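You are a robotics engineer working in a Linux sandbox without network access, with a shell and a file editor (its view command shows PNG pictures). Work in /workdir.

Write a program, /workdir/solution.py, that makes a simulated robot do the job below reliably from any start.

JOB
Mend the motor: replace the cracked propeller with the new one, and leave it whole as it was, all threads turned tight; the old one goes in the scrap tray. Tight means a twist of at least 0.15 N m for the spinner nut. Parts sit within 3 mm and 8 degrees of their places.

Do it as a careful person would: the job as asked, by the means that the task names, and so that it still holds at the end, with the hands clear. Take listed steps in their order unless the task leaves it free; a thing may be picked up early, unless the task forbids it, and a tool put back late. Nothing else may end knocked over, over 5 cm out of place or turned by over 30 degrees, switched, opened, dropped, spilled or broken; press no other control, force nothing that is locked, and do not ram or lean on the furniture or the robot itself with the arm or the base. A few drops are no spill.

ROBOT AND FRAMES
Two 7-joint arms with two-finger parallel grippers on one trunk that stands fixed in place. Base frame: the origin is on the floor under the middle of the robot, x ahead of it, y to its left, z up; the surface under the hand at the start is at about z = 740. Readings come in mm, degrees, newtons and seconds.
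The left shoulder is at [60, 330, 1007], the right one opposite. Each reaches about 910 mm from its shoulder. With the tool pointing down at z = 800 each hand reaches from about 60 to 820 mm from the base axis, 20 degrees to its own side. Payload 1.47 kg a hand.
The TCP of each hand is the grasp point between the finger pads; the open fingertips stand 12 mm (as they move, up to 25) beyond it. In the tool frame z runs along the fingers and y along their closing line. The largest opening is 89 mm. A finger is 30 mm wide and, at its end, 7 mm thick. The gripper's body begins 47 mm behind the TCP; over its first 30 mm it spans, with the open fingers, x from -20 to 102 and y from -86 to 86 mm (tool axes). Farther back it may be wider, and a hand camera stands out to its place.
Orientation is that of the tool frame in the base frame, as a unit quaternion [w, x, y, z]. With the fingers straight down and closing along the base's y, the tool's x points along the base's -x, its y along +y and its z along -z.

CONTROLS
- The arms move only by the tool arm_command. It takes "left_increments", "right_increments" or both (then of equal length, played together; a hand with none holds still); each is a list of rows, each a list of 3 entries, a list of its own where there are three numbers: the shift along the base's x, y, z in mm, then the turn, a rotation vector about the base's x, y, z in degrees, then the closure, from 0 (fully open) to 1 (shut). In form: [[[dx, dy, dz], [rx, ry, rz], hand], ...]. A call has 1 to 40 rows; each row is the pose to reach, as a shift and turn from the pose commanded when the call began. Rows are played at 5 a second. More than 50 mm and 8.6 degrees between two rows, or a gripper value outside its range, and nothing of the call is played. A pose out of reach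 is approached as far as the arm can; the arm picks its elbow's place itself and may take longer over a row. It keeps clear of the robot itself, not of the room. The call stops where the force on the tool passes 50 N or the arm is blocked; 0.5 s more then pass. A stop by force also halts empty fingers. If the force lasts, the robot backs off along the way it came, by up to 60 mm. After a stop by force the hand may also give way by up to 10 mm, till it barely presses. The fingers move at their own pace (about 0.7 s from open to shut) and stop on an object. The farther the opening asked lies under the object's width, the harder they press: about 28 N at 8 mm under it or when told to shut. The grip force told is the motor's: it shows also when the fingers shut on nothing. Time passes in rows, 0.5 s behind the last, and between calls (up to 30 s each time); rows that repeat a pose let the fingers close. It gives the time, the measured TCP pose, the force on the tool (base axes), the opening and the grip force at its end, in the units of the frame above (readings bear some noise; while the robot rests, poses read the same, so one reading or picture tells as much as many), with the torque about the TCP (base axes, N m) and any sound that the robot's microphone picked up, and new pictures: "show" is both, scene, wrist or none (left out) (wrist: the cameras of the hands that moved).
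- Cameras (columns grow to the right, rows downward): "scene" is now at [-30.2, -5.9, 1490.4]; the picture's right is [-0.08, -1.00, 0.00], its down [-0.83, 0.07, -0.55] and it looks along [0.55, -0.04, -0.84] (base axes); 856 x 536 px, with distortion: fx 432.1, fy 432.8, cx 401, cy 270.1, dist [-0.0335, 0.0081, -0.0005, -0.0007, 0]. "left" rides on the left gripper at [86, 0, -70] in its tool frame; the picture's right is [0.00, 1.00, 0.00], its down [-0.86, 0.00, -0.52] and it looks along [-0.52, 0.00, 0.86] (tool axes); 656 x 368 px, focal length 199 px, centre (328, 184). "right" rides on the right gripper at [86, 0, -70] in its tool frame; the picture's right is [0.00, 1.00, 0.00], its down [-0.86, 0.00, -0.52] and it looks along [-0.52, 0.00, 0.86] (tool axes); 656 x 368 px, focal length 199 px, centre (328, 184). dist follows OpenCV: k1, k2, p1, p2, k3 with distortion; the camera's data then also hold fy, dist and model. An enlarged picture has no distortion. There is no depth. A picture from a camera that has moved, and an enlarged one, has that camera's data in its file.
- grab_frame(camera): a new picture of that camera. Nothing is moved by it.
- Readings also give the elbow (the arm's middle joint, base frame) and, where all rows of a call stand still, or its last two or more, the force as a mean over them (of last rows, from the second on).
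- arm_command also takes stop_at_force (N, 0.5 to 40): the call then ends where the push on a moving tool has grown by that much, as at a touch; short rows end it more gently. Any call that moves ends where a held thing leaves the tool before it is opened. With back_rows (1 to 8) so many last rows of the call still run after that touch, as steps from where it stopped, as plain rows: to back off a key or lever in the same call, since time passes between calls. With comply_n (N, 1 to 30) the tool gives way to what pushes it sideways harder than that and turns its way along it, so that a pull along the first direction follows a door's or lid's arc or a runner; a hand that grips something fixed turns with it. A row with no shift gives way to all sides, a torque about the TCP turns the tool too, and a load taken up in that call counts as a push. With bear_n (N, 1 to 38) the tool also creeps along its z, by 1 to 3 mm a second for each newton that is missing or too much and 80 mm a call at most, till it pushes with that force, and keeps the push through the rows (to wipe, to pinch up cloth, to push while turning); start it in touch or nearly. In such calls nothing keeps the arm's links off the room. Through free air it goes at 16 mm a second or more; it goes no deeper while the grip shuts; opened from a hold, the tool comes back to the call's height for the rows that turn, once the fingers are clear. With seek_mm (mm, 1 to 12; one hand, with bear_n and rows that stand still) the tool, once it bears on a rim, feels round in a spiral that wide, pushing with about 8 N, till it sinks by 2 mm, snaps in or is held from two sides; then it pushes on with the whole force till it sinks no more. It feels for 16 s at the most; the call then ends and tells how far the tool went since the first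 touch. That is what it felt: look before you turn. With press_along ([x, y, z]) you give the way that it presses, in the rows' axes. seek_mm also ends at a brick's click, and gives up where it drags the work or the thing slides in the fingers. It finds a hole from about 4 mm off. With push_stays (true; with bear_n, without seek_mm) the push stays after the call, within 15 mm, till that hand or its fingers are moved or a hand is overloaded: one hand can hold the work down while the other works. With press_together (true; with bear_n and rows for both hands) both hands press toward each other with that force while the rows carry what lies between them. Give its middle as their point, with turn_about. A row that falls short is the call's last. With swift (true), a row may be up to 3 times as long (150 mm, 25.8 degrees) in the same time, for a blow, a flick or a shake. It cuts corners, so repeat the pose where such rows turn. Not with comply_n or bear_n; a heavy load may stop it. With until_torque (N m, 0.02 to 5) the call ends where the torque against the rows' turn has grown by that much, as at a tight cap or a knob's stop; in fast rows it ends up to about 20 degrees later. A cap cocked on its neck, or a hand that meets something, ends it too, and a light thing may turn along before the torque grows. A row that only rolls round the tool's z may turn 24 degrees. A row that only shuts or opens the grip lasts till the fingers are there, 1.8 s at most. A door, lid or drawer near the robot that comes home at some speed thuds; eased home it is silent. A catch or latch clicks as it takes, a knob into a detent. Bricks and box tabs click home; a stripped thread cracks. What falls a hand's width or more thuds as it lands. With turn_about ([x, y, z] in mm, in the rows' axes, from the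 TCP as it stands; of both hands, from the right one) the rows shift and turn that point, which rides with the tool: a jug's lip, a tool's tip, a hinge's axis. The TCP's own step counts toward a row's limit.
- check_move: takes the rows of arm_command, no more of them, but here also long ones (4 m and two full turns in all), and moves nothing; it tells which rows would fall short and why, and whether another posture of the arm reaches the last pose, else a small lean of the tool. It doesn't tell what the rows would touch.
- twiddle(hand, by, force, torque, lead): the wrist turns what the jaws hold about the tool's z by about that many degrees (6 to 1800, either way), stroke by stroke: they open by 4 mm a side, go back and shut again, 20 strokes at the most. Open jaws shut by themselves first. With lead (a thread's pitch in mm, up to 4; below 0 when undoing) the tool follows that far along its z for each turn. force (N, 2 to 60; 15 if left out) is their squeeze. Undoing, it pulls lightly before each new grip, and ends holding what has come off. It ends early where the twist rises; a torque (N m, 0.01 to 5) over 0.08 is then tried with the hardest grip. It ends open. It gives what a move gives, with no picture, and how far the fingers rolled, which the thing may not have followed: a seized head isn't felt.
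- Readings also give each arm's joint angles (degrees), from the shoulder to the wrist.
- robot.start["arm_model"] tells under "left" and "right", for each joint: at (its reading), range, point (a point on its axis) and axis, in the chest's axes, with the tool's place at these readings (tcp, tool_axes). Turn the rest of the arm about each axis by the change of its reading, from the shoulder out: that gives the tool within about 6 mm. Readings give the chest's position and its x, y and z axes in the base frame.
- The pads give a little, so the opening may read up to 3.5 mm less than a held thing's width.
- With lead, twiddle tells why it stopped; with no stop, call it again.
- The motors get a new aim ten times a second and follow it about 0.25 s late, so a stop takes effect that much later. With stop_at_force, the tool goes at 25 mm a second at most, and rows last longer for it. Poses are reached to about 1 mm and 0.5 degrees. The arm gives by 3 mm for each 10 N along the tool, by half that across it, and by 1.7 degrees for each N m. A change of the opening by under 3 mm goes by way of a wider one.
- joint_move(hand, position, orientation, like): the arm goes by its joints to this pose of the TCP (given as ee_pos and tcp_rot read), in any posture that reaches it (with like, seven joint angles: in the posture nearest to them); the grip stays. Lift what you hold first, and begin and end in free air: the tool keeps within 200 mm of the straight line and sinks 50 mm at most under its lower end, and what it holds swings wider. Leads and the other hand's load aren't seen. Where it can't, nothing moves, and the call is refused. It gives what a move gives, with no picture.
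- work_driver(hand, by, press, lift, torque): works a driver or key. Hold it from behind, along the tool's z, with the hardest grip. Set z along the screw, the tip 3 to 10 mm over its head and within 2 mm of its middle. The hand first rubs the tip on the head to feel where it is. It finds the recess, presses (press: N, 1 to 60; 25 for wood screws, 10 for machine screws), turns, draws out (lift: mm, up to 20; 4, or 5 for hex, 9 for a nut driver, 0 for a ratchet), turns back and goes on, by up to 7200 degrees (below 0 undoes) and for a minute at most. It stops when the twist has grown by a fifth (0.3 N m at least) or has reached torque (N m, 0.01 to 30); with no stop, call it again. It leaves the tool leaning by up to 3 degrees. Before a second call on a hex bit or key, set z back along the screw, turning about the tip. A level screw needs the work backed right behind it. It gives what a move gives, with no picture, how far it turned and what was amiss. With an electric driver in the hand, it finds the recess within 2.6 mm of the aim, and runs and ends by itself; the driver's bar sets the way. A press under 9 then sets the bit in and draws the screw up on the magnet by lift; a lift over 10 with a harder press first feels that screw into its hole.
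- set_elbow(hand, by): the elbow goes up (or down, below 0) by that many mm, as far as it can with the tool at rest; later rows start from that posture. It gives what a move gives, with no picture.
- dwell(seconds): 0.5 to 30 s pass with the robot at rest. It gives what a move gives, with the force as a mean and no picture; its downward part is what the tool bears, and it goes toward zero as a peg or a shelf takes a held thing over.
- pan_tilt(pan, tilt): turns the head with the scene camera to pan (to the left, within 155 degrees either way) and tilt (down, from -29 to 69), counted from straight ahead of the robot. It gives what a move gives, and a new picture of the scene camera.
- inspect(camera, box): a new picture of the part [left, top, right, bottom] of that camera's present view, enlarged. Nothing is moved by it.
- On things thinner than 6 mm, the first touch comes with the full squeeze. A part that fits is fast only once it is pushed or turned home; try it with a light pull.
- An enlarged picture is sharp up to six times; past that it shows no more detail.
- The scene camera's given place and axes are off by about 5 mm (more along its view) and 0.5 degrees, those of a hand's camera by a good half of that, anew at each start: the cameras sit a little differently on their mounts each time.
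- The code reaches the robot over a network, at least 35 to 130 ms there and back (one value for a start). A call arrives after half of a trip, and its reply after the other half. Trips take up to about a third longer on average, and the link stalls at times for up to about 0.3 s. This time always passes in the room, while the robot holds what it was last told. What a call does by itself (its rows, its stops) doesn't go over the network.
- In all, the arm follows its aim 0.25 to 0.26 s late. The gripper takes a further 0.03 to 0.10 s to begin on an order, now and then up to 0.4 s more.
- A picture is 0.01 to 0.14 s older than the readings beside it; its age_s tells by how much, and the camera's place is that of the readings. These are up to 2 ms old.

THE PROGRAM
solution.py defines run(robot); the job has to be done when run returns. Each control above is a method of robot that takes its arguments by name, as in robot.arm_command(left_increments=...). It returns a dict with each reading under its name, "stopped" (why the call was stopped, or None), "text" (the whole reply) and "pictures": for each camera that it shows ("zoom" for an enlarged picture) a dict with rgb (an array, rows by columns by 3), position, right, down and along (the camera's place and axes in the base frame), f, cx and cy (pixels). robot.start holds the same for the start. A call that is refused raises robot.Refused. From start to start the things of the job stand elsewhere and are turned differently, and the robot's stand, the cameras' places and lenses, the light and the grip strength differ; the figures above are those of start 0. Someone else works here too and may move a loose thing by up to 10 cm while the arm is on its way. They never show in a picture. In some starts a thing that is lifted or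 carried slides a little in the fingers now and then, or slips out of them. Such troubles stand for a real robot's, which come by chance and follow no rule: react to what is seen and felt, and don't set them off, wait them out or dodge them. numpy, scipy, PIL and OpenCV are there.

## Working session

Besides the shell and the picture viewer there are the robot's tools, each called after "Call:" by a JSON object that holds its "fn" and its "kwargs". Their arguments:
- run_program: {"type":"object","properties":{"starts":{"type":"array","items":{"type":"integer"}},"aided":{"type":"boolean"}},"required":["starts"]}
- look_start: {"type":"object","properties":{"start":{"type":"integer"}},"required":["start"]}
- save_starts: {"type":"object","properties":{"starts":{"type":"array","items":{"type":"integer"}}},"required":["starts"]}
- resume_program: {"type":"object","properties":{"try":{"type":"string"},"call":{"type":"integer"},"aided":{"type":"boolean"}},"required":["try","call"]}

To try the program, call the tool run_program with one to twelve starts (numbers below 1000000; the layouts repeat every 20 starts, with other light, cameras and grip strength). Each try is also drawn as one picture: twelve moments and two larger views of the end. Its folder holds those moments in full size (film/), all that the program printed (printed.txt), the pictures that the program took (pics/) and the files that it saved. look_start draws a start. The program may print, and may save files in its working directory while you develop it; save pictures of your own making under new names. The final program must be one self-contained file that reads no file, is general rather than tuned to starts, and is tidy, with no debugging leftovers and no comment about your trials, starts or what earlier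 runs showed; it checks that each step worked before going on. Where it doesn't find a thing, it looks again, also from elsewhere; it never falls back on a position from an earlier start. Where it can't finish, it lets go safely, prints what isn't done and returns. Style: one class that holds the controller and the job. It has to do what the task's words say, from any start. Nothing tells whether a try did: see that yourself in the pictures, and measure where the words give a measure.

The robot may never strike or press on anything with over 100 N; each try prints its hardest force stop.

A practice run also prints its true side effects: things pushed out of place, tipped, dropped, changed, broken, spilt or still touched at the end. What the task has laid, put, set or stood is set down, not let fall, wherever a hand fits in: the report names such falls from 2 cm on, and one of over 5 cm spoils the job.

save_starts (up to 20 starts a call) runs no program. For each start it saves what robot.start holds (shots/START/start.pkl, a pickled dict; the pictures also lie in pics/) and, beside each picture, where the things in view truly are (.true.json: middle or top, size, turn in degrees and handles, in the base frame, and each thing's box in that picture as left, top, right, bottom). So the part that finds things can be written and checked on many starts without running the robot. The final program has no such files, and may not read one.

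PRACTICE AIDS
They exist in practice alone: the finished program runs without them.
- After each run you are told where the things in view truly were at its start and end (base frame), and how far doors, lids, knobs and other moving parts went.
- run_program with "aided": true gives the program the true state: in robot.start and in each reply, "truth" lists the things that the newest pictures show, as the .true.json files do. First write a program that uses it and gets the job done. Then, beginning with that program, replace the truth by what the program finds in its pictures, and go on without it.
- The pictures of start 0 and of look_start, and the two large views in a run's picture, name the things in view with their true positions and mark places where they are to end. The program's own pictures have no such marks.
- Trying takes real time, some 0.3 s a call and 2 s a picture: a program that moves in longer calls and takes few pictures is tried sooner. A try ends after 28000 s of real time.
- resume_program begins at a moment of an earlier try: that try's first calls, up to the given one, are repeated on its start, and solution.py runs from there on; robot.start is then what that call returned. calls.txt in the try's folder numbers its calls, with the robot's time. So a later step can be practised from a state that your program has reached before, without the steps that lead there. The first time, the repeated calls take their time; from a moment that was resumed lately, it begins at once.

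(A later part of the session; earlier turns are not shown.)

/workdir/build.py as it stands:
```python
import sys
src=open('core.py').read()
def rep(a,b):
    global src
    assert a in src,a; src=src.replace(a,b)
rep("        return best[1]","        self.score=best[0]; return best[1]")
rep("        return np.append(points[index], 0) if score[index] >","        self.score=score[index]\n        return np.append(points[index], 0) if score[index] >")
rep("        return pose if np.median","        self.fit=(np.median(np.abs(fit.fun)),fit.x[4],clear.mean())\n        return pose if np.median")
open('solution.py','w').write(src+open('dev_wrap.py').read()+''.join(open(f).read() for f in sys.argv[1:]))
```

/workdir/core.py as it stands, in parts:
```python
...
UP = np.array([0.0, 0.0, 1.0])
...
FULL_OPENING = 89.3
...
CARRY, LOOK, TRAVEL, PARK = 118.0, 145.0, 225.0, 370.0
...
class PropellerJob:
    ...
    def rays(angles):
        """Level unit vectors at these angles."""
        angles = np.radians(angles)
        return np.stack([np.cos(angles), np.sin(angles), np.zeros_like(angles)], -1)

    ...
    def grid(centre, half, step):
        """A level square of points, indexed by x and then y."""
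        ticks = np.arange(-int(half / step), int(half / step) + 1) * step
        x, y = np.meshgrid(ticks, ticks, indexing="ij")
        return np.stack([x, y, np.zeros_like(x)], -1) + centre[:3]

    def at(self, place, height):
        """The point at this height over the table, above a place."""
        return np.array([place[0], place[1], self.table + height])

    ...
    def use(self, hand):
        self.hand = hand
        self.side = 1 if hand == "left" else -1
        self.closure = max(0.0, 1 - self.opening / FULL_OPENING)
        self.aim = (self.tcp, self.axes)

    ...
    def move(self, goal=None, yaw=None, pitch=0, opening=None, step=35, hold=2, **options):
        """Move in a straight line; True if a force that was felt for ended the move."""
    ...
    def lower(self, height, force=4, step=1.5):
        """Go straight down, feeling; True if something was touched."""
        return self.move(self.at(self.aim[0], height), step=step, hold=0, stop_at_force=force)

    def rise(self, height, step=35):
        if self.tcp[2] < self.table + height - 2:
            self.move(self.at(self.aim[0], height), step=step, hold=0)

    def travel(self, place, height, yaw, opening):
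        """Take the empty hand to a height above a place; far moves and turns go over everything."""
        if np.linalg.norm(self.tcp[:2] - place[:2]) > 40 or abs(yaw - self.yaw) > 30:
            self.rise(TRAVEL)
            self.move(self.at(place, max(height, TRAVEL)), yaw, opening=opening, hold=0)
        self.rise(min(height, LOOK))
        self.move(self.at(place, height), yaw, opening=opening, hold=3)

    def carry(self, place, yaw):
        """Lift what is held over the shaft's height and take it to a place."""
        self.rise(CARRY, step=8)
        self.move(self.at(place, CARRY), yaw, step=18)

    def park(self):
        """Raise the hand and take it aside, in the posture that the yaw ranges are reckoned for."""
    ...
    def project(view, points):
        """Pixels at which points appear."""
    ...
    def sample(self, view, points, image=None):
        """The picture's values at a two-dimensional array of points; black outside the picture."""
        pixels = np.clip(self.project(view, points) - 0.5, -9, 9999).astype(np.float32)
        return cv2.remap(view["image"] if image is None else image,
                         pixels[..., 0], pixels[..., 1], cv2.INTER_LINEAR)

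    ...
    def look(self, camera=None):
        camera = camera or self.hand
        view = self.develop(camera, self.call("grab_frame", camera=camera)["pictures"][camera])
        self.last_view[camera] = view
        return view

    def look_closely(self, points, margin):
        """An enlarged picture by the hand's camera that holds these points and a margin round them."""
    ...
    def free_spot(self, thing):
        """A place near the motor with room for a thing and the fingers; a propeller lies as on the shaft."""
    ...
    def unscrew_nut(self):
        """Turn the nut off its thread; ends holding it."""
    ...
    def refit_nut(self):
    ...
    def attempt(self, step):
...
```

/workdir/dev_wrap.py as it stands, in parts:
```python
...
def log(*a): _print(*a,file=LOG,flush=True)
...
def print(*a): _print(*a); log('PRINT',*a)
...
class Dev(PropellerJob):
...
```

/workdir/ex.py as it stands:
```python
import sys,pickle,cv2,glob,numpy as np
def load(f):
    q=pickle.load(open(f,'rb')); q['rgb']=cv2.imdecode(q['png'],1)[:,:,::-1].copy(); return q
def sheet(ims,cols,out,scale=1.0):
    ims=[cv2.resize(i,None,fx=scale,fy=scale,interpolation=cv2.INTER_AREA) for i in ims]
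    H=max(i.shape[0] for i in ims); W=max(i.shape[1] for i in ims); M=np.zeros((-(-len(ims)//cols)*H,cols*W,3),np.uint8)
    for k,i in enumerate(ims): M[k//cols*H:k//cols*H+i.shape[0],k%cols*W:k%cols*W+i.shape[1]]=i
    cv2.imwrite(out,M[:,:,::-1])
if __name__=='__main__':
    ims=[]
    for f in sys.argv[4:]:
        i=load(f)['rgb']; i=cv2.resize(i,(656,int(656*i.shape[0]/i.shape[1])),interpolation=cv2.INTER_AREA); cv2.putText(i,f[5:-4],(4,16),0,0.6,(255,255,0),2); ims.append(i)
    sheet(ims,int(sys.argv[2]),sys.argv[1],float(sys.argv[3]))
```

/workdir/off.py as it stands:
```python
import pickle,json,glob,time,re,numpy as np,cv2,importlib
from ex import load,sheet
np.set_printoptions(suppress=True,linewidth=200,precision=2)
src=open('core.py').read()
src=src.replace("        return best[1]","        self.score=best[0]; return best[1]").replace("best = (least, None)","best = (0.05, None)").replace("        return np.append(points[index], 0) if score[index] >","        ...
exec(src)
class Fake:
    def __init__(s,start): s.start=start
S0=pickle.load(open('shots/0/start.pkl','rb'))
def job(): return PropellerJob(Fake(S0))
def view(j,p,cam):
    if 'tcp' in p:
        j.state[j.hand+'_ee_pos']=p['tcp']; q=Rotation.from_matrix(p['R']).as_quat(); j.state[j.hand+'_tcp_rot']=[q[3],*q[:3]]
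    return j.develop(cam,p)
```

```bash
cd /workdir && cat > exp12.py <<'E'

def run(robot):
    j=Dev(robot); j.attempt(j.survey); j.attempt(j.locate_motor); j.tag='x'
    rng=np.random.default_rng(int(abs(j.axis[0]*100)))
    j.unscrew_nut()
    for k in range(5):
        spot=j.free_spot('nut'); f=rng.uniform(0.1,1.4)
        p=j.axis+(spot-j.axis)*min(f,1)
        j.carry(p,j.side*90)
        if f>1: j.move(j.at(p,CARRY-(f-1)*150))
        j.held=None; j.move(opening=50,hold=6)
        j.tag='drop%d'%k; j.park(); j.truth.pop('spinner nut',None); j.look('scene')
        t=j.truth.get('spinner nut'); log('DROP',round(f,2),p[:2].round(),'axis',j.axis[:2].round(),t and (t['centre'],t['tilt']))
        if t is None or t['centre'][2]<700: break
        c=np.array(t['centre'])
        try:
            j.travel(c,TRAVEL,j.side*90,FULL_OPENING); j.look()
            for y in (-90,0,90):
                j.move(j.at(c-60*j.rays(y*j.side),LOOK),y*j.side,hold=3); j.look_closely(c,45)
            near=np.linalg.norm(c[:2]-j.axis[:2])<70
            j.travel(c,LOOK,j.side*90 if not near else 0,46)
            j.lower(c[2]-740+13,force=5,step=4); j.move(opening=0,hold=5)
            if j.opening<15: break
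            j.rise(CARRY,step=8)
        except RuntimeError as e: log('DROP fail',e); break
E
python3 build.py exp12.py
```

```text
(no output)
```

Call:
{"fn": "run_program", "kwargs": {"starts": [120,121,125,127,128,133,134,137,138,139], "aided": true}}

```text
start 120: the program ran to its end; ended at 348 s after 94 calls; force stops 0; side effects: th nut on the floor; picture: runs/018_start120/film.png
truly, at the start (base frame, mm): new propeller middle [425.0, 166.0, 746.0], turned 122.0 degrees; spinner nut middle [465.0, -20.0, 822.0], turned -90.0 degrees; cracked propeller middle [465.0, -20.0, 800.0], turned -90.0 degrees; scrap top [435.0, -195.0, 744.0], turned -90.0 degrees; servo wheel middle [435.0, 350.0, 745.0], turned -90.0 degrees; gear cover middle [520.0, 335.0, 751.0], turned -90.0 degrees; scrap tray middle [435.0, -195.0, 752.0], turned -90.0 degrees; plywood rib middle [480.0, -359.0, 763.0], turned -90.0 degrees; plywood rib middle [480.0, -385.0, 763.0], turned -90.0 degrees
truly, at the end (base frame, mm): new propeller middle [425.0, 166.0, 746.0], turned 122.0 degrees; spinner nut middle [207.0, -452.0, 15.0], turned -168.0 degrees; cracked propeller middle [466.0, -20.0, 800.0], turned -90.0 degrees; scrap top [435.0, -195.0, 744.0], turned -90.0 degrees; plywood rib middle [480.0, -541.0, 763.0], turned -90.0 degrees; end rib middle [480.0, -515.0, 763.0], turned -90.0 degrees; plywood rib middle [480.0, -489.0, 763.0], turned -90.0 degrees; plywood rib middle [480.0, -463.0, 763.0], turned -90.0 degrees; plywood rib middle [480.0, -437.0, 763.0], turned -90.0 degrees; end rib middle [480.0, -411.0, 763.0], turned -90.0 degrees; plywood rib middle [480.0, -385.0, 763.0], turned -90.0 degrees; plywood rib middle [480.0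, -359.0, 763.0], turned -90.0 degrees; servo wheel middle [435.0, 350.0, 745.0], turned -90.0 degrees

start 121: the program crashed; ended at 289 s after 67 calls; force stops 0; side effects: none; picture: runs/018_start121/film.png
truly, at the start (base frame, mm): new propeller middle [476.0, 55.0, 746.0], turned 24.0 degrees; spinner nut middle [465.0, -70.0, 822.0], turned -90.0 degrees; cracked propeller middle [465.0, -70.0, 800.0], turned -90.0 degrees; scrap top [435.0, -245.0, 744.0], turned -90.0 degrees; scrap tray middle [435.0, -245.0, 752.0], turned -90.0 degrees; plywood rib middle [480.0, -409.0, 763.0], turned -90.0 degrees; plywood rib middle [480.0, -435.0, 763.0], turned -90.0 degrees; end rib middle [480.0, -461.0, 763.0], turned -90.0 degrees; plywood rib middle [480.0, -487.0, 763.0], turned -90.0 degrees; servo wheel middle [435.0, 300.0, 745.0], turned -90.0 degrees; leaflet middle [730.0, -180.0, 873.0], turned -76.0 degrees; plywood rib middle [480.0, -513.0, 763.0], turned -90.0 degrees; gear cover middle [520.0, 285.0, 751.0], turned -90.0 degrees; plywood rib middle [480.0, -539.0, 763.0], turned -90.0 degrees
truly, at the end (base frame, mm): new propeller middle [476.0, 55.0, 746.0], turned 24.0 degrees; spinner nut middle [263.0, -20.0, 752.0], turned 161.0 degrees; cracked propeller middle [465.0, -70.0, 800.0], turned -90.0 degrees; scrap top [435.0, -245.0, 744.0], turned -90.0 degrees; scrap tray middle [435.0, -245.0, 752.0], turned -90.0 degrees; leaflet middle [730.0, -180.0, 873.0], turned -76.0 degrees; plywood rib middle [480.0, -409.0, 763.0], turned -90.0 degrees; gear cover middle [520.0, 285.0, 751.0], turned -90.0 degrees; servo wheel middle [435.0, 300.0, 745.0], turned -90.0 degrees; plywood rib middle [480.0,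 -435.0, 763.0], turned -90.0 degrees; end rib middle [480.0, -461.0, 763.0], turned -90.0 degrees; plywood rib middle [480.0, -487.0, 763.0], turned -90.0 degrees
Traceback (most recent call last):
  File "solution.py", line 921, in run
    j.carry(p,j.side*90)
    ~~~~~~~^^^^^^^^^^^^^
  File "solution.py", line 227, in carry
    self.move(self.at(place, CARRY), yaw, step=18)
    ~~~~~~~~~^^^^^^^^^^^^^^^^^^^^^^^^^^^^^^^^^^^^^
  File "solution.py", line 189, in move
    raise RuntimeError("the arm stopped short: %s" % (reply["stopped"] or "out of reach"))
RuntimeError: the arm stopped short: stopped in row 6 (right hand): the held thing left the tool; the commanded pose is now the measured one

start 125: the program ran to its end; ended at 269 s after 60 calls; force stops 0; side effects: none; picture: runs/018_start125/film.png
truly, at the start (base frame, mm): new propeller middle [368.0, 100.0, 746.0], turned 1.0 degrees; spinner nut middle [465.0, -20.0, 822.0], turned -90.0 degrees; cracked propeller middle [465.0, -20.0, 800.0], turned -90.0 degrees; scrap top [435.0, -195.0, 744.0], turned -90.0 degrees; scrap tray middle [435.0, -195.0, 752.0], turned -90.0 degrees; plywood rib middle [480.0, -359.0, 763.0], turned -90.0 degrees; plywood rib middle [480.0, -385.0, 763.0], turned -90.0 degrees; end rib middle [480.0, -411.0, 763.0], turned -90.0 degrees; plywood rib middle [480.0, -437.0, 763.0], turned -90.0 degrees; plywood rib middle [480.0, -463.0, 763.0], turned -90.0 degrees; plywood rib middle [480.0, -489.0, 763.0], turned -90.0 degrees; servo wheel middle [435.0, 350.0, 745.0], turned -90.0 degrees; end rib middle [480.0, -515.0, 763.0], turned -90.0 degrees; gear cover middle [520.0, 335.0, 751.0], turned -90.0 degrees; plywood rib middle [480.0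, -541.0, 763.0], turned -90.0 degrees; leaflet middle [744.0, -52.0, 873.0], turned -106.0 degrees
truly, at the end (base frame, mm): new propeller middle [368.0, 100.0, 746.0], turned 1.0 degrees; spinner nut middle [386.0, -34.0, 755.0], turned 176.0 degrees; cracked propeller middle [465.0, -20.0, 800.0], turned -90.0 degrees; scrap top [435.0, -195.0, 744.0], turned -90.0 degrees; scrap tray middle [435.0, -195.0, 752.0], turned -90.0 degrees; plywood rib middle [480.0, -359.0, 763.0], turned -90.0 degrees; plywood rib middle [480.0, -385.0, 763.0], turned -90.0 degrees; end rib middle [480.0, -411.0, 763.0], turned -90.0 degrees; leaflet middle [744.0, -52.0, 873.0], turned -106.0 degrees; plywood rib middle [480.0, -437.0, 763.0], turned -90.0 degrees; plywood rib middle [480.0, -463.0, 763.0], turned -90.0 degrees; plywood rib middle [480.0, -489.0, 763.0], turned -90.0 degrees; servo wheel middle [435.0, 350.0, 745.0], turned -90.0 degrees; end rib middle [480.0, -515.0, 763.0], turned -90.0 degrees

start 127: the program ran to its end; ended at 479 s after 156 calls; force stops 0; side effects: th nut is still touched; picture: runs/018_start127/film.png
truly, at the start (base frame, mm): new propeller middle [483.0, -37.0, 746.0], turned -86.0 degrees; spinner nut middle [415.0, -20.0, 822.0], turned -90.0 degrees; cracked propeller middle [415.0, -20.0, 800.0], turned -90.0 degrees; scrap top [385.0, -195.0, 744.0], turned -90.0 degrees; plywood rib middle [430.0, -359.0, 763.0], turned -90.0 degrees; plywood rib middle [430.0, -385.0, 763.0], turned -90.0 degrees; end rib middle [430.0, -411.0, 763.0], turned -90.0 degrees; plywood rib middle [430.0, -437.0, 763.0], turned -90.0 degrees; leaflet middle [623.0, -70.0, 873.0], turned -91.0 degrees; plywood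 rib middle [430.0, -463.0, 763.0], turned -90.0 degrees; plywood rib middle [430.0, -489.0, 763.0], turned -90.0 degrees; scrap tray middle [385.0, -195.0, 752.0], turned -90.0 degrees; end rib middle [430.0, -515.0, 763.0], turned -90.0 degrees; gear cover middle [470.0, 335.0, 751.0], turned -90.0 degrees; plywood rib middle [430.0, -541.0, 763.0], turned -90.0 degrees; servo wheel middle [385.0, 350.0, 745.0], turned -90.0 degrees
truly, at the end (base frame, mm): new propeller middle [483.0, -37.0, 746.0], turned -86.0 degrees; spinner nut middle [363.0, -31.0, 844.0], turned 158.0 degrees; cracked propeller middle [415.0, -20.0, 800.0], turned -90.0 degrees; scrap top [385.0, -195.0, 744.0], turned -90.0 degrees; scrap tray middle [385.0, -195.0, 752.0], turned -90.0 degrees; leaflet middle [623.0, -70.0, 873.0], turned -91.0 degrees; plywood rib middle [430.0, -359.0, 763.0], turned -90.0 degrees; plywood rib middle [430.0, -385.0, 763.0], turned -90.0 degrees; end rib middle [430.0, -411.0, 763.0], turned -90.0 degrees; gear cover middle [470.0, 335.0, 751.0], turned -90.0 degrees; servo wheel middle [385.0, 350.0, 745.0], turned -90.0 degrees; plywood rib middle [430.0, -437.0, 763.0], turned -90.0 degrees; plywood rib middle [430.0, -463.0, 763.0], turned -90.0 degrees; leaflet middle [664.0, 470.0, 873.0], turned -90.0 degrees

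start 128: the program ran to its end; ended at 328 s after 85 calls; force stops 0; side effects: none; picture: runs/018_start128/film.png
truly, at the start (base frame, mm): new propeller middle [561.0, 36.0, 746.0], turned 53.0 degrees; spinner nut middle [465.0, 30.0, 822.0], turned -90.0 degrees; cracked propeller middle [465.0, 30.0, 800.0], turned -90.0 degrees; scrap top [435.0, -145.0, 744.0], turned -90.0 degrees; scrap tray middle [435.0, -145.0, 752.0], turned -90.0 degrees; plywood rib middle [480.0, -309.0, 763.0], turned -90.0 degrees; plywood rib middle [480.0, -335.0, 763.0], turned -90.0 degrees; end rib middle [480.0, -361.0, 763.0], turned -90.0 degrees; plywood rib middle [480.0, -387.0, 763.0], turned -90.0 degrees; plywood rib middle [480.0, -413.0, 763.0], turned -90.0 degrees; plywood rib middle [480.0, -439.0, 763.0], turned -90.0 degrees; end rib middle [480.0, -465.0, 763.0], turned -90.0 degrees; leaflet middle [740.0, -13.0, 873.0], turned -91.0 degrees; plywood rib middle [480.0, -491.0, 763.0], turned -90.0 degrees; servo wheel middle [435.0, 400.0, 745.0], turned -90.0 degrees
truly, at the end (base frame, mm): new propeller middle [561.0, 36.0, 746.0], turned 53.0 degrees; spinner nut middle [404.0, 80.0, 752.0], turned -148.0 degrees; cracked propeller middle [465.0, 30.0, 800.0], turned -90.0 degrees; scrap top [435.0, -145.0, 744.0], turned -90.0 degrees; servo wheel middle [435.0, 400.0, 745.0], turned -90.0 degrees; gear cover middle [520.0, 385.0, 751.0], turned -90.0 degrees; scrap tray middle [435.0, -145.0, 752.0], turned -90.0 degrees; leaflet middle [740.0, -13.0, 873.0], turned -91.0 degrees; plywood rib middle [480.0, -491.0, 763.0], turned -90.0 degrees; end rib middle [480.0, -465.0, 763.0], turned -90.0 degrees; plywood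 rib middle [480.0, -439.0, 763.0], turned -90.0 degrees; plywood rib middle [480.0, -413.0, 763.0], turned -90.0 degrees; plywood rib middle [480.0, -387.0, 763.0], turned -90.0 degrees; end rib middle [480.0, -361.0, 763.0], turned -90.0 degrees; plywood rib middle [480.0, -335.0, 763.0], turned -90.0 degrees

start 133: the program ran to its end; ended at 453 s after 142 calls; force stops 0; side effects: none; picture: runs/018_start133/film.png
truly, at the start (base frame, mm): new propeller middle [440.0, -163.0, 746.0], turned 177.0 degrees; spinner nut middle [415.0, -70.0, 822.0], turned -90.0 degrees; cracked propeller middle [415.0, -70.0, 800.0], turned -90.0 degrees; scrap top [385.0, -245.0, 744.0], turned -90.0 degrees; leaflet middle [666.0, -92.0, 873.0], turned -89.0 degrees; scrap tray middle [385.0, -245.0, 752.0], turned -90.0 degrees; plywood rib middle [430.0, -409.0, 763.0], turned -90.0 degrees; gear cover middle [470.0, 285.0, 751.0], turned -90.0 degrees; plywood rib middle [430.0, -435.0, 763.0], turned -90.0 degrees; end rib middle [430.0, -461.0, 763.0], turned -90.0 degrees; servo wheel middle [385.0, 300.0, 745.0], turned -90.0 degrees; plywood rib middle [430.0, -487.0, 763.0], turned -90.0 degrees; plywood rib middle [430.0, -513.0, 763.0], turned -90.0 degrees; plywood rib middle [430.0, -539.0, 763.0], turned -90.0 degrees
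truly, at the end (base frame, mm): new propeller middle [440.0, -163.0, 746.0], turned 177.0 degrees; spinner nut middle [366.0, -76.0, 755.0], turned -25.0 degrees; cracked propeller middle [415.0, -70.0, 800.0], turned -90.0 degrees; scrap top [385.0, -245.0, 744.0], turned -90.0 degrees; scrap tray middle [385.0, -245.0, 752.0], turned -90.0 degrees; leaflet middle [666.0, -92.0, 873.0], turned -89.0 degrees; plywood rib middle [430.0, -409.0, 763.0], turned -90.0 degrees; plywood rib middle [430.0, -435.0, 763.0], turned -90.0 degrees; end rib middle [430.0, -461.0, 763.0], turned -90.0 degrees; plywood rib middle [430.0, -487.0, 763.0], turned -90.0 degrees; plywood rib middle [430.0, -513.0, 763.0], turned -90.0 degrees; plywood rib middle [430.0, -539.0, 763.0], turned -90.0 degrees

start 134: the program crashed; ended at 251 s after 55 calls; force stops 0; side effects: none; picture: runs/018_start134/film.png
truly, at the start (base frame, mm): new propeller middle [371.0, -32.0, 746.0], turned 84.0 degrees; spinner nut middle [515.0, -70.0, 822.0], turned -90.0 degrees; cracked propeller middle [515.0, -70.0, 800.0], turned -90.0 degrees; scrap top [485.0, -245.0, 744.0], turned -90.0 degrees; scrap tray middle [485.0, -245.0, 752.0], turned -90.0 degrees; servo wheel middle [485.0, 300.0, 745.0], turned -90.0 degrees; gear cover middle [570.0, 285.0, 751.0], turned -90.0 degrees; plywood rib middle [530.0, -409.0, 763.0], turned -90.0 degrees; plywood rib middle [530.0, -435.0, 763.0], turned -90.0 degrees; end rib middle [530.0, -461.0, 763.0], turned -90.0 degrees; plywood rib middle [530.0, -487.0, 763.0], turned -90.0 degrees; plywood rib middle [530.0, -513.0, 763.0], turned -90.0 degrees; plywood rib middle [530.0, -539.0, 763.0], turned -90.0 degrees
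truly, at the end (base frame, mm): new propeller middle [371.0, -32.0, 746.0], turned 84.0 degrees; spinner nut middle [466.0, 53.0, 755.0], turned -170.0 degrees; cracked propeller middle [515.0, -70.0, 800.0], turned -90.0 degrees; scrap top [485.0, -245.0, 744.0], turned -90.0 degrees; servo wheel middle [485.0, 300.0, 745.0], turned -90.0 degrees; gear cover middle [570.0, 285.0, 751.0], turned -90.0 degrees; scrap tray middle [485.0, -245.0, 752.0], turned -90.0 degrees; leaflet middle [787.0, -106.0, 873.0], turned -92.0 degrees
Traceback (most recent call last):
  File "solution.py", line 921, in run
    j.carry(p,j.side*90)
    ~~~~~~~^^^^^^^^^^^^^
  File "solution.py", line 227, in carry
    self.move(self.at(place, CARRY), yaw, step=18)
    ~~~~~~~~~^^^^^^^^^^^^^^^^^^^^^^^^^^^^^^^^^^^^^
  File "solution.py", line 197, in move
    self.check_held()
    ~~~~~~~~~~~~~~~^^
  File "solution.py", line 246, in check_held
    raise RuntimeError("the %s slipped out of the fingers" % thing)
RuntimeError: the nut slipped out of the fingers

start 137: the program ran to its end; ended at 311 s after 81 calls; force stops 0; side effects: none; picture: runs/018_start137/film.png
truly, at the start (base frame, mm): new propeller middle [396.0, 44.0, 746.0], turned 86.0 degrees; spinner nut middle [515.0, -20.0, 822.0], turned -90.0 degrees; cracked propeller middle [515.0, -20.0, 800.0], turned -90.0 degrees; scrap top [485.0, -195.0, 744.0], turned -90.0 degrees; servo wheel middle [485.0, 350.0, 745.0], turned -90.0 degrees; gear cover middle [570.0, 335.0, 751.0], turned -90.0 degrees; scrap tray middle [485.0, -195.0, 752.0], turned -90.0 degrees; plywood rib middle [530.0, -359.0, 763.0], turned -90.0 degrees; plywood rib middle [530.0, -385.0, 763.0], turned -90.0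 degrees; end rib middle [530.0, -411.0, 763.0], turned -90.0 degrees
truly, at the end (base frame, mm): new propeller middle [396.0, 44.0, 746.0], turned 86.0 degrees; spinner nut middle [500.0, 94.0, 752.0], turned 102.0 degrees; cracked propeller middle [515.0, -20.0, 800.0], turned -107.0 degrees; scrap top [485.0, -195.0, 744.0], turned -90.0 degrees; scrap tray middle [485.0, -195.0, 752.0], turned -90.0 degrees; leaflet middle [822.0, 4.0, 873.0], turned -80.0 degrees; gear cover middle [570.0, 335.0, 751.0], turned -90.0 degrees; servo wheel middle [485.0, 350.0, 745.0], turned -90.0 degrees; plywood rib middle [530.0, -359.0, 763.0], turned -90.0 degrees; plywood rib middle [530.0, -385.0, 763.0], turned -90.0 degrees

start 138: the program ran to its end; ended at 295 s after 72 calls; force stops 0; side effects: none; picture: runs/018_start138/film.png
truly, at the start (base frame, mm): new propeller middle [447.0, 199.0, 746.0], turned -10.0 degrees; spinner nut middle [415.0, -20.0, 822.0], turned -90.0 degrees; cracked propeller middle [415.0, -20.0, 800.0], turned -90.0 degrees; scrap top [385.0, -195.0, 744.0], turned -90.0 degrees; scrap tray middle [385.0, -195.0, 752.0], turned -90.0 degrees; plywood rib middle [430.0, -359.0, 763.0], turned -90.0 degrees; leaflet middle [674.0, -96.0, 873.0], turned -101.0 degrees; plywood rib middle [430.0, -385.0, 763.0], turned -90.0 degrees; end rib middle [430.0, -411.0, 763.0], turned -90.0 degrees; plywood rib middle [430.0, -437.0, 763.0], turned -90.0 degrees; plywood rib middle [430.0, -463.0, 763.0], turned -90.0 degrees; gear cover middle [470.0, 335.0, 751.0], turned -90.0 degrees; servo wheel middle [385.0, 350.0, 745.0], turned -90.0 degrees; plywood rib middle [430.0, -489.0, 763.0], turned -90.0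 degrees
truly, at the end (base frame, mm): new propeller middle [447.0, 199.0, 746.0], turned -10.0 degrees; spinner nut middle [307.0, 55.0, 755.0], turned 143.0 degrees; cracked propeller middle [415.0, -20.0, 800.0], turned -90.0 degrees; scrap top [385.0, -195.0, 744.0], turned -90.0 degrees; scrap tray middle [385.0, -195.0, 752.0], turned -90.0 degrees; leaflet middle [674.0, -96.0, 873.0], turned -101.0 degrees; plywood rib middle [430.0, -359.0, 763.0], turned -90.0 degrees; plywood rib middle [430.0, -541.0, 763.0], turned -90.0 degrees; end rib middle [430.0, -515.0, 763.0], turned -90.0 degrees; plywood rib middle [430.0, -489.0, 763.0], turned -90.0 degrees; plywood rib middle [430.0, -385.0, 763.0], turned -90.0 degrees; plywood rib middle [430.0, -463.0, 763.0], turned -90.0 degrees; servo wheel middle [385.0, 350.0, 745.0], turned -90.0 degrees; gear cover middle [470.0, 335.0, 751.0], turned -90.0 degrees; plywood rib middle [430.0, -437.0, 763.0], turned -90.0 degrees; end rib middle [430.0, -411.0, 763.0], turned -90.0 degrees

start 139: the program crashed; ended at 38 s after 22 calls; force stops 0; side effects: none; picture: runs/018_start139/film.png
truly, at the start (base frame, mm): new propeller middle [456.0, 159.0, 746.0], turned -143.0 degrees; spinner nut middle [565.0, 30.0, 822.0], turned -90.0 degrees; cracked propeller middle [565.0, 30.0, 800.0], turned -90.0 degrees; scrap top [535.0, -145.0, 744.0], turned -90.0 degrees; servo wheel middle [535.0, 400.0, 745.0], turned -90.0 degrees; gear cover middle [620.0, 385.0, 751.0], turned -90.0 degrees; scrap tray middle [535.0, -145.0, 752.0], turned -90.0 degrees; plywood rib middle [580.0, -309.0, 763.0], turned -90.0 degrees; plywood rib middle [580.0, -335.0, 763.0], turned -90.0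 degrees; end rib middle [580.0, -361.0, 763.0], turned -90.0 degrees; plywood rib middle [580.0, -387.0, 763.0], turned -90.0 degrees; plywood rib middle [580.0, -413.0, 763.0], turned -90.0 degrees; plywood rib middle [580.0, -439.0, 763.0], turned -90.0 degrees; end rib middle [580.0, -465.0, 763.0], turned -90.0 degrees
truly, at the end (base frame, mm): new propeller middle [456.0, 159.0, 746.0], turned -143.0 degrees; spinner nut middle [565.0, 30.0, 822.0], turned -90.0 degrees; cracked propeller middle [565.0, 30.0, 800.0], turned -90.0 degrees; scrap top [535.0, -145.0, 744.0], turned -90.0 degrees; scrap tray middle [535.0, -145.0, 752.0], turned -90.0 degrees; leaflet middle [873.0, 43.0, 873.0], turned -85.0 degrees; gear cover middle [620.0, 385.0, 751.0], turned -90.0 degrees; servo wheel middle [535.0, 400.0, 745.0], turned -90.0 degrees
Setback: the arm stopped short: out of reach
Setback: the arm stopped short: out of reach
Setback: the arm stopped short: out of reach
Setback: the arm stopped short: out of reach
Traceback (most recent call last):
  File "solution.py", line 916, in run
    rng=np.random.default_rng(int(abs(j.axis[0]*100)))
                                      ~~~~~~^^^
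TypeError: 'NoneType' object is not subscriptable
```

```bash
cd /workdir && for r in runs/018_*; do echo $r; grep -E "DROP" $r/log.txt | cut -c1-140; done; grep -B3 -m1 "out of reach" runs/018_start139/log.txt | cut -c1-300; for s in 121 134; do tail -4 runs/018_start$s/log.txt | cut -c1-200; done
```

```text
runs/018_start120
DROP 0.11 [453. -20.] axis [465. -20.] ([291.0, -5.0, 752.0], 106)
DROP 0.12 [453. -20.] axis [465. -20.] ([353.0, -27.0, 752.0], 106)
DROP 0.11 [454. -20.] axis [465. -20.] ([207.0, -452.0, 15.0], 0)
runs/018_start121
DROP 1.28 [375. -50.] axis [465. -70.] ([372.0, -50.0, 755.0], 0)
runs/018_start125
DROP 0.63 [402. -20.] axis [465. -20.] ([386.0, -34.0, 755.0], 0)
DROP fail the arm stopped short: out of reach
runs/018_start127
DROP 0.28 [390. -20.] axis [415. -20.] ([304.0, -6.0, 751.0], 112)
DROP 0.9 [334. -20.] axis [415. -20.] ([283.0, 28.0, 752.0], 101)
DROP 1.1 [325. -20.] axis [415. -20.] ([318.0, -23.0, 752.0], 101)
DROP 1.14 [325. -20.] axis [415. -20.] ([284.0, -25.0, 752.0], 101)
DROP 1.3 [325. -20.] axis [415. -20.] ([363.0, -33.0, 752.0], 101)
runs/018_start128
DROP 0.99 [366.  30.] axis [465.  30.] ([362.0, 29.0, 752.0], 101)
DROP 1.37 [365.  30.] axis [465.  30.] ([404.0, 80.0, 752.0], 106)
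DROP fail the arm stopped short: out of reach
runs/018_start133
DROP 1.05 [325. -80.] axis [415. -70.] ([326.0, -80.0, 755.0], 0)
DROP 1.01 [325. -80.] axis [415. -70.] ([321.0, -83.0, 755.0], 0)
DROP 0.51 [370. -75.] axis [415. -70.] ([232.0, -55.0, 755.0], 0)
DROP 1.1 [325. -80.] axis [415. -70.] ([326.0, -79.0, 755.0], 0)
DROP 0.55 [366. -75.] axis [415. -70.] ([366.0, -76.0, 755.0], 0)
DROP fail the arm stopped short: out of reach
runs/018_start134
runs/018_start137
DROP 0.4 [507.  40.] axis [515. -20.] ([405.0, 167.0, 752.0], 101)
DROP 0.53 [504.  59.] axis [515. -20.] ([500.0, 94.0, 752.0], 106)
DROP fail the arm stopped short: out of reach
runs/018_start138
DROP 0.58 [357. -20.] axis [415. -20.] ([347.0, -22.0, 755.0], 0)
runs/018_start139
  pic 4 right (368, 656) 538.3
#13 mv  r 27.1 [593.1  19.5 933.3] y-35.2 [0.1 0. ] F [-0.5, 0.0, -0.2] Tz 0.01 o 89.0 0.1 j7 -94.3 
  pic 5 right (368, 656) 526.7
#15 mv  r 29.3 [569.4 120.  911. ] y-77.6 [  0.1 -11.7] F [-0.6, 0.6, -1.5] Tz 0.01 o 89.0 0.0 j7 -53.0 ['right hand out of reach, approached as far as the arm can: row 7 (row 7: the arm is stretched; short by 13.0 mm and 5.0 degrees)']
#64 mv {'stop_at_force': 5} r 281.8 [372.  -49.6 767.8] y-90.2 [-0.   0.2] F [1.2, -0.3, 0.2] Tz 0.0 o 45.6 0.1 j7 3.8 
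#65 mv  r 284.0 [371.9 -49.7 767.7] y-90.2 [-0.   0.2] F [0.2, -0.3, 0.2] Tz 0.02 o 26.3 25.1 j7 3.8 
#66 mv  r 287.0 [371.7 -50.1 858.7] y-90.2 [-0.   0.2] F [0.5, 0.1, 0.6] Tz -0.02 o 26.3 24.8 j7 3.3 
#67 mv  r 289.1 [429.3 -62.2 859. ] y-90.2 [-0.   0.2] F [-0.1, -0.2, -0.3] Tz 0.0 o 0.0 20.1 j7 -4.5 ['stopped in row 6 (right hand): the held thing left the tool; the commanded pose is now the measu
#52 mv  r 222.8 [515.2 -70.1 838.2] y-200.0 [-0.1 -0. ] F [0.2, 0.4, -0.1] Tz -0.03 o 37.8 0.0 j7 52.2 
#53 twiddle {'by': -900, 'force': 25, 'torque': 0.5, 'lead': -1.0} r 245.2 [515.  -69.2 844.5] y40.1 [-0.2 -0.2] F [0.5, 0.5, -0.5] Tz 0.04 o 25.1 27.0 j7 -173.1 ['fingers rolled: -420.0', 'strokes: 3
#54 mv  r 246.2 [514.9 -68.9 857.8] y40.0 [-0.2 -0.2] F [0.4, 0.8, -0.5] Tz 0.0 o 25.1 27.2 j7 -174.0 
#55 mv  r 250.6 [469.6  45.6 857.4] y-90.0 [ 0.2 -0. ] F [-0.3, 0.4, 0.8] Tz 0.02 o 0.1 21.5 j7 -38.2 
```

```bash
cd /workdir && for s in 125 128 133 137; do grep -m1 "out of reach," runs/018_start$s/log.txt | cut -c1-330; done; python3 - <<'E'
import glob,cv2,numpy as np
from ex import load,sheet
ims=[]
for r in sorted(glob.glob('runs/018_*')):
    for k in range(5):
        fs=sorted(glob.glob(f'{r}/d*_drop{k}.pkl'))
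        if len(fs)<3: continue
        if load(fs[1])['truth'].get('spinner nut',{}).get('tilt',0)<50: continue
        for f in (fs[1:]+fs[1:])[:3]:
            i=load(f)['rgb'][24:344,168:488].copy(); cv2.putText(i,f[14:-4],(4,16),0,0.6,(255,255,0),2); ims.append(i)
sheet(ims,6,'tmp/a.png',0.7)
E
```

```text
#60 mv  r 268.9 [386.5 -93.2 885.1] y86.9 [ 0.2 -0.8] F [-0.1, 1.0, 0.0] Tz 0.02 o 88.8 0.0 j7 -175.4 ['right hand out of reach, approached as far as the arm can: row 3 (row 3: joint 7 at its end (1 is at the shoulder); short by 1.0 mm and 3.0 degrees)']
#85 mv  l 328.3 [403.8 137.  889. ] y-81.8 [ 0.2 -0.2] F [0.3, -0.6, -0.4] Tz -0.01 o 88.8 0.0 j7 -175.2 ['left hand out of reach, approached as far as the arm can: row 3 (row 3: joint 2, 7 at its end (1 is at the shoulder); short by 5.0 mm and 8.0 degrees)']
#142 mv  r 452.7 [ 363.4 -134.7  886.7] y88.5 [-0.   0.3] F [-0.7, -0.2, 0.4] Tz 0.0 o 88.4 0.0 j7 -175.6 ['right hand out of reach, approached as far as the arm can: row 5 (row 5: joint 2, 7 at its end (1 is at the shoulder); short by 4.0 mm and 2.0 degrees)']
#81 mv  r 311.1 [497.1  39.5 891.7] y75.6 [ 0.4 -0.2] F [0.2, 0.4, 0.4] Tz 0.01 o 88.9 0.0 j7 -175.3 ['right hand out of reach, approached as far as the arm can: row 2 (row 2: joint 7 at its end (1 is at the shoulder); short by 4.0 mm and 6.0 degrees)']
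```

View /workdir/tmp/a.png

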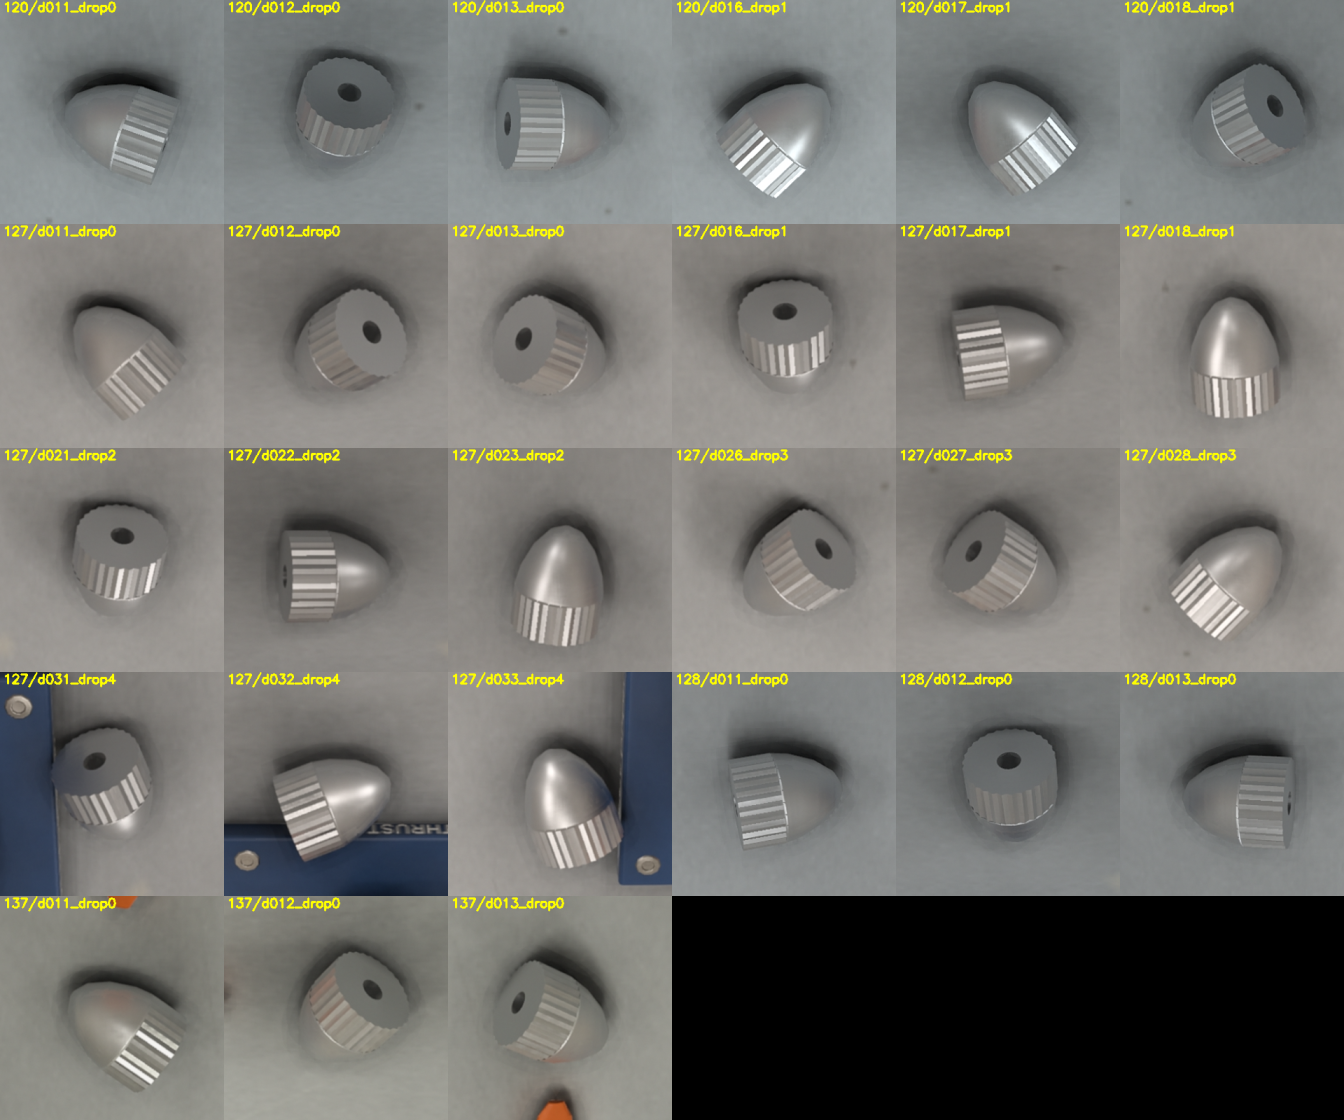

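```bash
cd /workdir && cat > n1.py <<'E'
from off import *
import sys
NUT=np.array([[0,12.8],[11.5,12.8],[12,12.3],[16,11.7],[20,10.3],[24,8.0],[27.5,5.2],[30,2.4]])
BAND=11.5
def nut_edges(self,lie,toward):
    """points about nut's middle and their directions"""
    along=lie
    side=np.cross(along,toward); side/=np.linalg.norm(side); front=np.cross(side,along)
    def out(a): a=np.asarray(a); return np.cos(a)[...,None]*front+np.sin(a)[...,None]*side
    P=[];T=[];W=[]
    def add(z,r,a,dz,dr,da,w):
        z,r,a,dz,dr,da=[x.ravel() for x in np.broadcast_arrays(z,r,a,dz,dr,da)]
        P.append((z-15.5)[:,None]*along+r[:,None]*out(a)); T.append(dz[:,None]*along+dr[:,None]*out(a)+da[:,None]*out(a+np.pi/2)); W.append(np.full(len(z),w))
    add(np.array([[2.5],[5.75],[9]]),12.8,np.radians(np.arange(-70,71,10)),1,0,0,1)
    half=np.radians(np.arange(-85,86,10))
    add(np.array([[0],[BAND]]),12.8,half,0,0,1,1)
    if along@toward<0: add(0,12.8,half+np.pi,0,0,1,1)
    z=np.arange(1,30.1,1.5); r=np.interp(z,*NUT.T); s=np.where(z>BAND+1,(np.interp(z+1,*NUT.T)-np.interp(z-1,*NUT.T))/2,0)
    c=s*(along@toward)/(front@toward); ok=np.abs(c)<1
    a=np.arccos(c[ok])
    add(z[ok],r[ok],np.array([a,-a]),1,s[ok],0,1)
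    return np.vstack(P),np.vstack(T)
def field(view,centre,sig,eps=0.03):
    scale=view['f']/((centre-view['position'])@view['along'])
    light=np.log(view['image'].mean(-1)+0.05)
    gy,gx=(ndimage.gaussian_filter(light,0.3*scale,order=o)*scale for o in((1,0),(0,1)))
    e=np.dstack([gx*gx-gy*gy,2*gx*gy])/(gx*gx+gy*gy+eps**2)[...,None]
    return cv2.GaussianBlur(e.astype(np.float32),(0,0),sig*scale)
def axis(self,h,t): return np.sin(np.radians(t))*self.rays(h)+np.cos(np.radians(t))*UP
def fit(self,view,centre,reach=12,floor=740):
    toward=view['position']-centre; toward/=np.linalg.norm(toward)
    out=[]
    E=[field(view,centre,s) for s in(0.8,0.4)]
    def score(e,c,half,step,h,t):
        P,T=nut_edges(self,axis(self,h,t),toward)
        c=np.array([c[0],c[1],floor+(12.2 if t else 15.5)])
        d=self.project(view,c+P+T)-self.project(view,c+P); a=2*np.arctan2(d[:,1],d[:,0])
        G=self.grid(c,half,step).reshape(-1,3)
        s=-(self.sample(view,G[:,None]+P,e)*np.c_[np.cos(a),np.sin(a)]).sum(-1).mean(-1)
        return s.max(),G[s.argmax()],h,t
    for H in([(0,0)],[(h,104) for h in range(0,360,12)]):
        b=max((score(E[0],centre,reach,1.25,h,t) for h,t in H),key=lambda x:x[0])
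        b=max((score(E[1],b[1],2,0.25,b[2]+dh,b[3]) for dh in((0,) if not b[3] else range(-9,10,3))),key=lambda x:x[0])
        out.append(b)
    return out,toward
def draw(self,view,b,toward):
    im=view['rgb'].copy(); P,T=nut_edges(self,axis(self,b[2],b[3]),toward)
    for p in self.project(view,b[1]+P): cv2.circle(im,(int(p[0]*8-4),int(p[1]*8-4)),8,(0,255,0),-1,shift=3)
    return im
def load_view(f):
    p=load(f); j=job(); j.use(p['hand']); j.mount=p['mount']; j.shift[p['cam']]=p['shift']
    if p['cast'] is not None: j.cast[p['cam']]=p['cast']
    return j,view(j,p,p['cam']),p
if __name__=='__main__':
    ims=[]; rng=np.random.default_rng(0)
    fs=sorted(glob.glob('runs/018_*/d*_drop?.pkl'))+sorted(glob.glob('runs/015_*/d*refit_nut.pkl'))
    for f in fs:
        if load(f)['f']<300: continue
        j,v,p=load_view(f); t=p['truth'].get('spinner nut')
        if not t: continue
        c=np.array(t['centre']); t0=time.time()
        (s,l),tw=fit(j,v,c+np.append(rng.uniform(-7,7,2),0)); b=max(s,l,key=lambda x:x[0])
        (s2,l2),_=fit(j,v,c+[0,48,0])
        print(f[9:-4],t['tilt'],'stand %.2f lie %.2f'%(s[0],l[0]),(b[1]-c)[:2].round(1),b[2],'off %.2f %.2f'%(s2[0],l2[0]),'%.1fs'%((time.time()-t0)/2),'WRONG' if (b[3]>50)!=(t['tilt']>50) else '')
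        im=draw(j,v,b,tw); q=j.project(v,c).astype(int); im=cv2.getRectSubPix(im,(220,220),(float(q[0]),float(q[1]))); ims.append(im)
    sheet(ims[::3],6,'tmp/a.png',1)
E
python3 n1.py
```

```text
start120/d011_drop0 106 stand 0.05 lie 0.45 [-1.1 -5. ] 348 off 0.03 0.09 0.3s 
start120/d012_drop0 106 stand 0.24 lie 0.43 [-1.2 -1.5] 342 off 0.02 0.08 0.4s 
start120/d013_drop0 106 stand 0.17 lie 0.57 [-0.1  0.3] 348 off 0.03 0.15 0.4s 
start120/d016_drop1 106 stand 0.17 lie 0.51 [-0.3 -0.8] 222 off 0.05 0.14 0.4s 
start120/d017_drop1 106 stand 0.20 lie 0.53 [-0.9 -0.2] 219 off 0.05 0.07 0.3s 
start120/d018_drop1 106 stand 0.28 lie 0.48 [-3.8  5. ] 213 off 0.06 0.15 0.4s 
start121/d011_drop0 0 stand 0.31 lie 0.44 [0.8 3.7] 84 off 0.04 0.07 0.4s WRONG
start121/d012_drop0 0 stand 0.35 lie 0.38 [ 1.5 -4.3] 342 off 0.03 0.14 0.3s WRONG
start121/d013_drop0 0 stand 0.27 lie 0.33 [ 3.8 -1.4] 270 off 0.03 0.12 0.4s WRONG
start127/d011_drop0 112 stand 0.22 lie 0.46 [ 0.7 -2.1] 315 off 0.04 0.12 0.3s 
start127/d012_drop0 112 stand 0.28 lie 0.49 [ 0.9 -3.8] 312 off 0.05 0.08 0.3s 
start127/d013_drop0 112 stand 0.28 lie 0.39 [4.4 6.6] 312 off 0.03 0.14 0.3s 
start127/d016_drop1 101 stand 0.21 lie 0.51 [ 0.6 -0.1] 90 off 0.02 0.04 0.3s 
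start127/d017_drop1 101 stand 0.04 lie 0.51 [-5.3 -0.8] 93 off 0.03 0.06 0.4s 
start127/d018_drop1 101 stand 0.52 lie 0.58 [-0.4  1.1] 93 off 0.02 0.14 0.4s 
start127/d021_drop2 101 stand 0.25 lie 0.50 [ 0.6 -0.8] 81 off 0.02 0.04 0.4s 
start127/d022_drop2 101 stand 0.14 lie 0.55 [-1.4 -0.9] 84 off 0.01 0.06 0.3s 
start127/d023_drop2 101 stand 0.52 lie 0.53 [ 3.4 -0.2] 87 off 0.02 0.13 0.3s 
start127/d026_drop3 101 stand 0.33 lie 0.54 [ 0.8 -1.8] 45 off 0.02 0.04 0.4s 
start127/d027_drop3 101 stand 0.30 lie 0.52 [-1.7  0.3] 48 off -0.00 0.07 0.3s 
start127/d028_drop3 101 stand 0.22 lie 0.51 [0.3 0.5] 45 off 0.03 0.13 0.4s 
start127/d031_drop4 101 stand 0.35 lie 0.48 [ 0.1 -2. ] 111 off 0.18 0.24 0.4s 
start127/d032_drop4 101 stand 0.00 lie 0.59 [ 0.7 -0.8] 105 off 0.02 0.23 0.4s 
start127/d033_drop4 101 stand 0.51 lie 0.59 [3.9 2. ] 114 off 0.15 0.20 0.4s 
start128/d011_drop0 101 stand 0.10 lie 0.51 [0.7 1.4] 3 off 0.02 0.16 0.4s 
start128/d012_drop0 101 stand 0.24 lie 0.49 [-0.5  1.1] 6 off 0.01 0.07 0.3s 
start128/d013_drop0 101 stand 0.14 lie 0.52 [0.3 0.1] 6 off 0.02 0.08 0.4s 
start133/d011_drop0 0 stand 0.26 lie 0.40 [0.2 3.9] 96 off 0.02 0.05 0.3s WRONG
start133/d012_drop0 0 stand 0.39 lie 0.47 [ 1.6 -0.1] 0 off 0.01 0.07 0.3s WRONG
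start133/d013_drop0 0 stand 0.41 lie 0.43 [ 5. -1.] 279 off 0.02 0.12 0.4s WRONG
start133/d016_drop1 0 stand 0.26 lie 0.38 [-0.3  1.8] 99 off 0.02 0.05 0.4s WRONG
start133/d017_drop1 0 stand 0.38 lie 0.48 [ 1.5 -1.1] -3 off 0.02 0.05 0.3s WRONG
start133/d018_drop1 0 stand 0.39 lie 0.43 [ 4.9 -1.3] 279 off 0.02 0.13 0.4s WRONG
start133/d021_drop2 0 stand 0.29 lie 0.37 [-0.5  2.4] 99 off 0.02 0.07 0.4s WRONG
start133/d022_drop2 0 stand 0.31 lie 0.38 [0.6 1. ] 6 off 0.01 0.06 0.3s WRONG
start133/d023_drop2 0 stand 0.35 lie 0.40 [ 0.6 -5.3] 270 off 0.03 0.13 0.4s WRONG
start133/d026_drop3 0 stand 0.25 lie 0.38 [0.2 3.9] 96 off 0.02 0.05 0.4s WRONG
start133/d027_drop3 0 stand 0.37 lie 0.45 [ 1.7 -0.8] 0 off 0.01 0.07 0.4s WRONG
start133/d028_drop3 0 stand 0.37 lie 0.44 [ 5.9 -3.3] 279 off 0.03 0.13 0.4s WRONG
start137/d011_drop0 101 stand 0.10 lie 0.51 [-0.2 -0.1] 324 off 0.03 0.14 0.4s 
start137/d012_drop0 101 stand 0.29 lie 0.48 [-1.9  0.5] 324 off 0.05 0.11 0.4s 
start137/d013_drop0 101 stand 0.29 lie 0.49 [0.2 0.3] 324 off 0.04 0.15 0.4s 
start138/d011_drop0 0 stand 0.32 lie 0.48 [ 0.6 -5.2] 273 off 0.09 0.17 0.3s WRONG
start138/d012_drop0 0 stand 0.37 lie 0.37 [ 0.2 -3.7] 345 off 0.02 0.23 0.3s WRONG
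start138/d013_drop0 0 stand 0.34 lie 0.43 [0.1 3.2] 87 off 0.06 0.12 0.3s WRONG
start100/d019_refit_nut 0 stand 0.36 lie 0.39 [ 4.7 -2.7] 285 off 0.03 0.11 0.3s WRONG
start101/d019_refit_nut 0 stand 0.37 lie 0.39 [-0.  -3.2] 270 off 0.04 0.12 0.3s WRONG
start102/d017_refit_nut 0 stand 0.37 lie 0.39 [-6.3  2.7] 105 off 0.02 0.07 0.3s WRONG
start103/d016_refit_nut 0 stand 0.15 lie 0.23 [-1.9 -5.9] 150 off -0.00 -0.00 0.3s WRONG
start103/d019_refit_nut 0 stand 0.41 lie 0.39 [-0.5 -0.5] 0 off 0.04 0.06 0.3s 
start105/d016_refit_nut 0 stand 0.33 lie 0.35 [-0.8 -3. ] 267 off 0.06 0.11 0.3s WRONG
start106/d019_refit_nut 0 stand 0.38 lie 0.40 [-0.   3.9] 93 off 0.02 0.08 0.3s WRONG
start107/d019_refit_nut 0 stand 0.43 lie 0.42 [ 4.5 -2.5] 0 off 0.06 0.11 0.3s 
start108/d017_refit_nut 0 stand 0.38 lie 0.39 [-0.3  3.8] 93 off 0.03 0.07 0.3s WRONG
start109/d019_refit_nut 0 stand 0.37 lie 0.45 [ 0.8 -4.3] 282 off 0.07 0.12 0.3s WRONG
start110/d016_refit_nut 0 stand 0.35 lie 0.40 [ 0.1 -4.1] 270 off 0.03 0.11 0.3s WRONG
```

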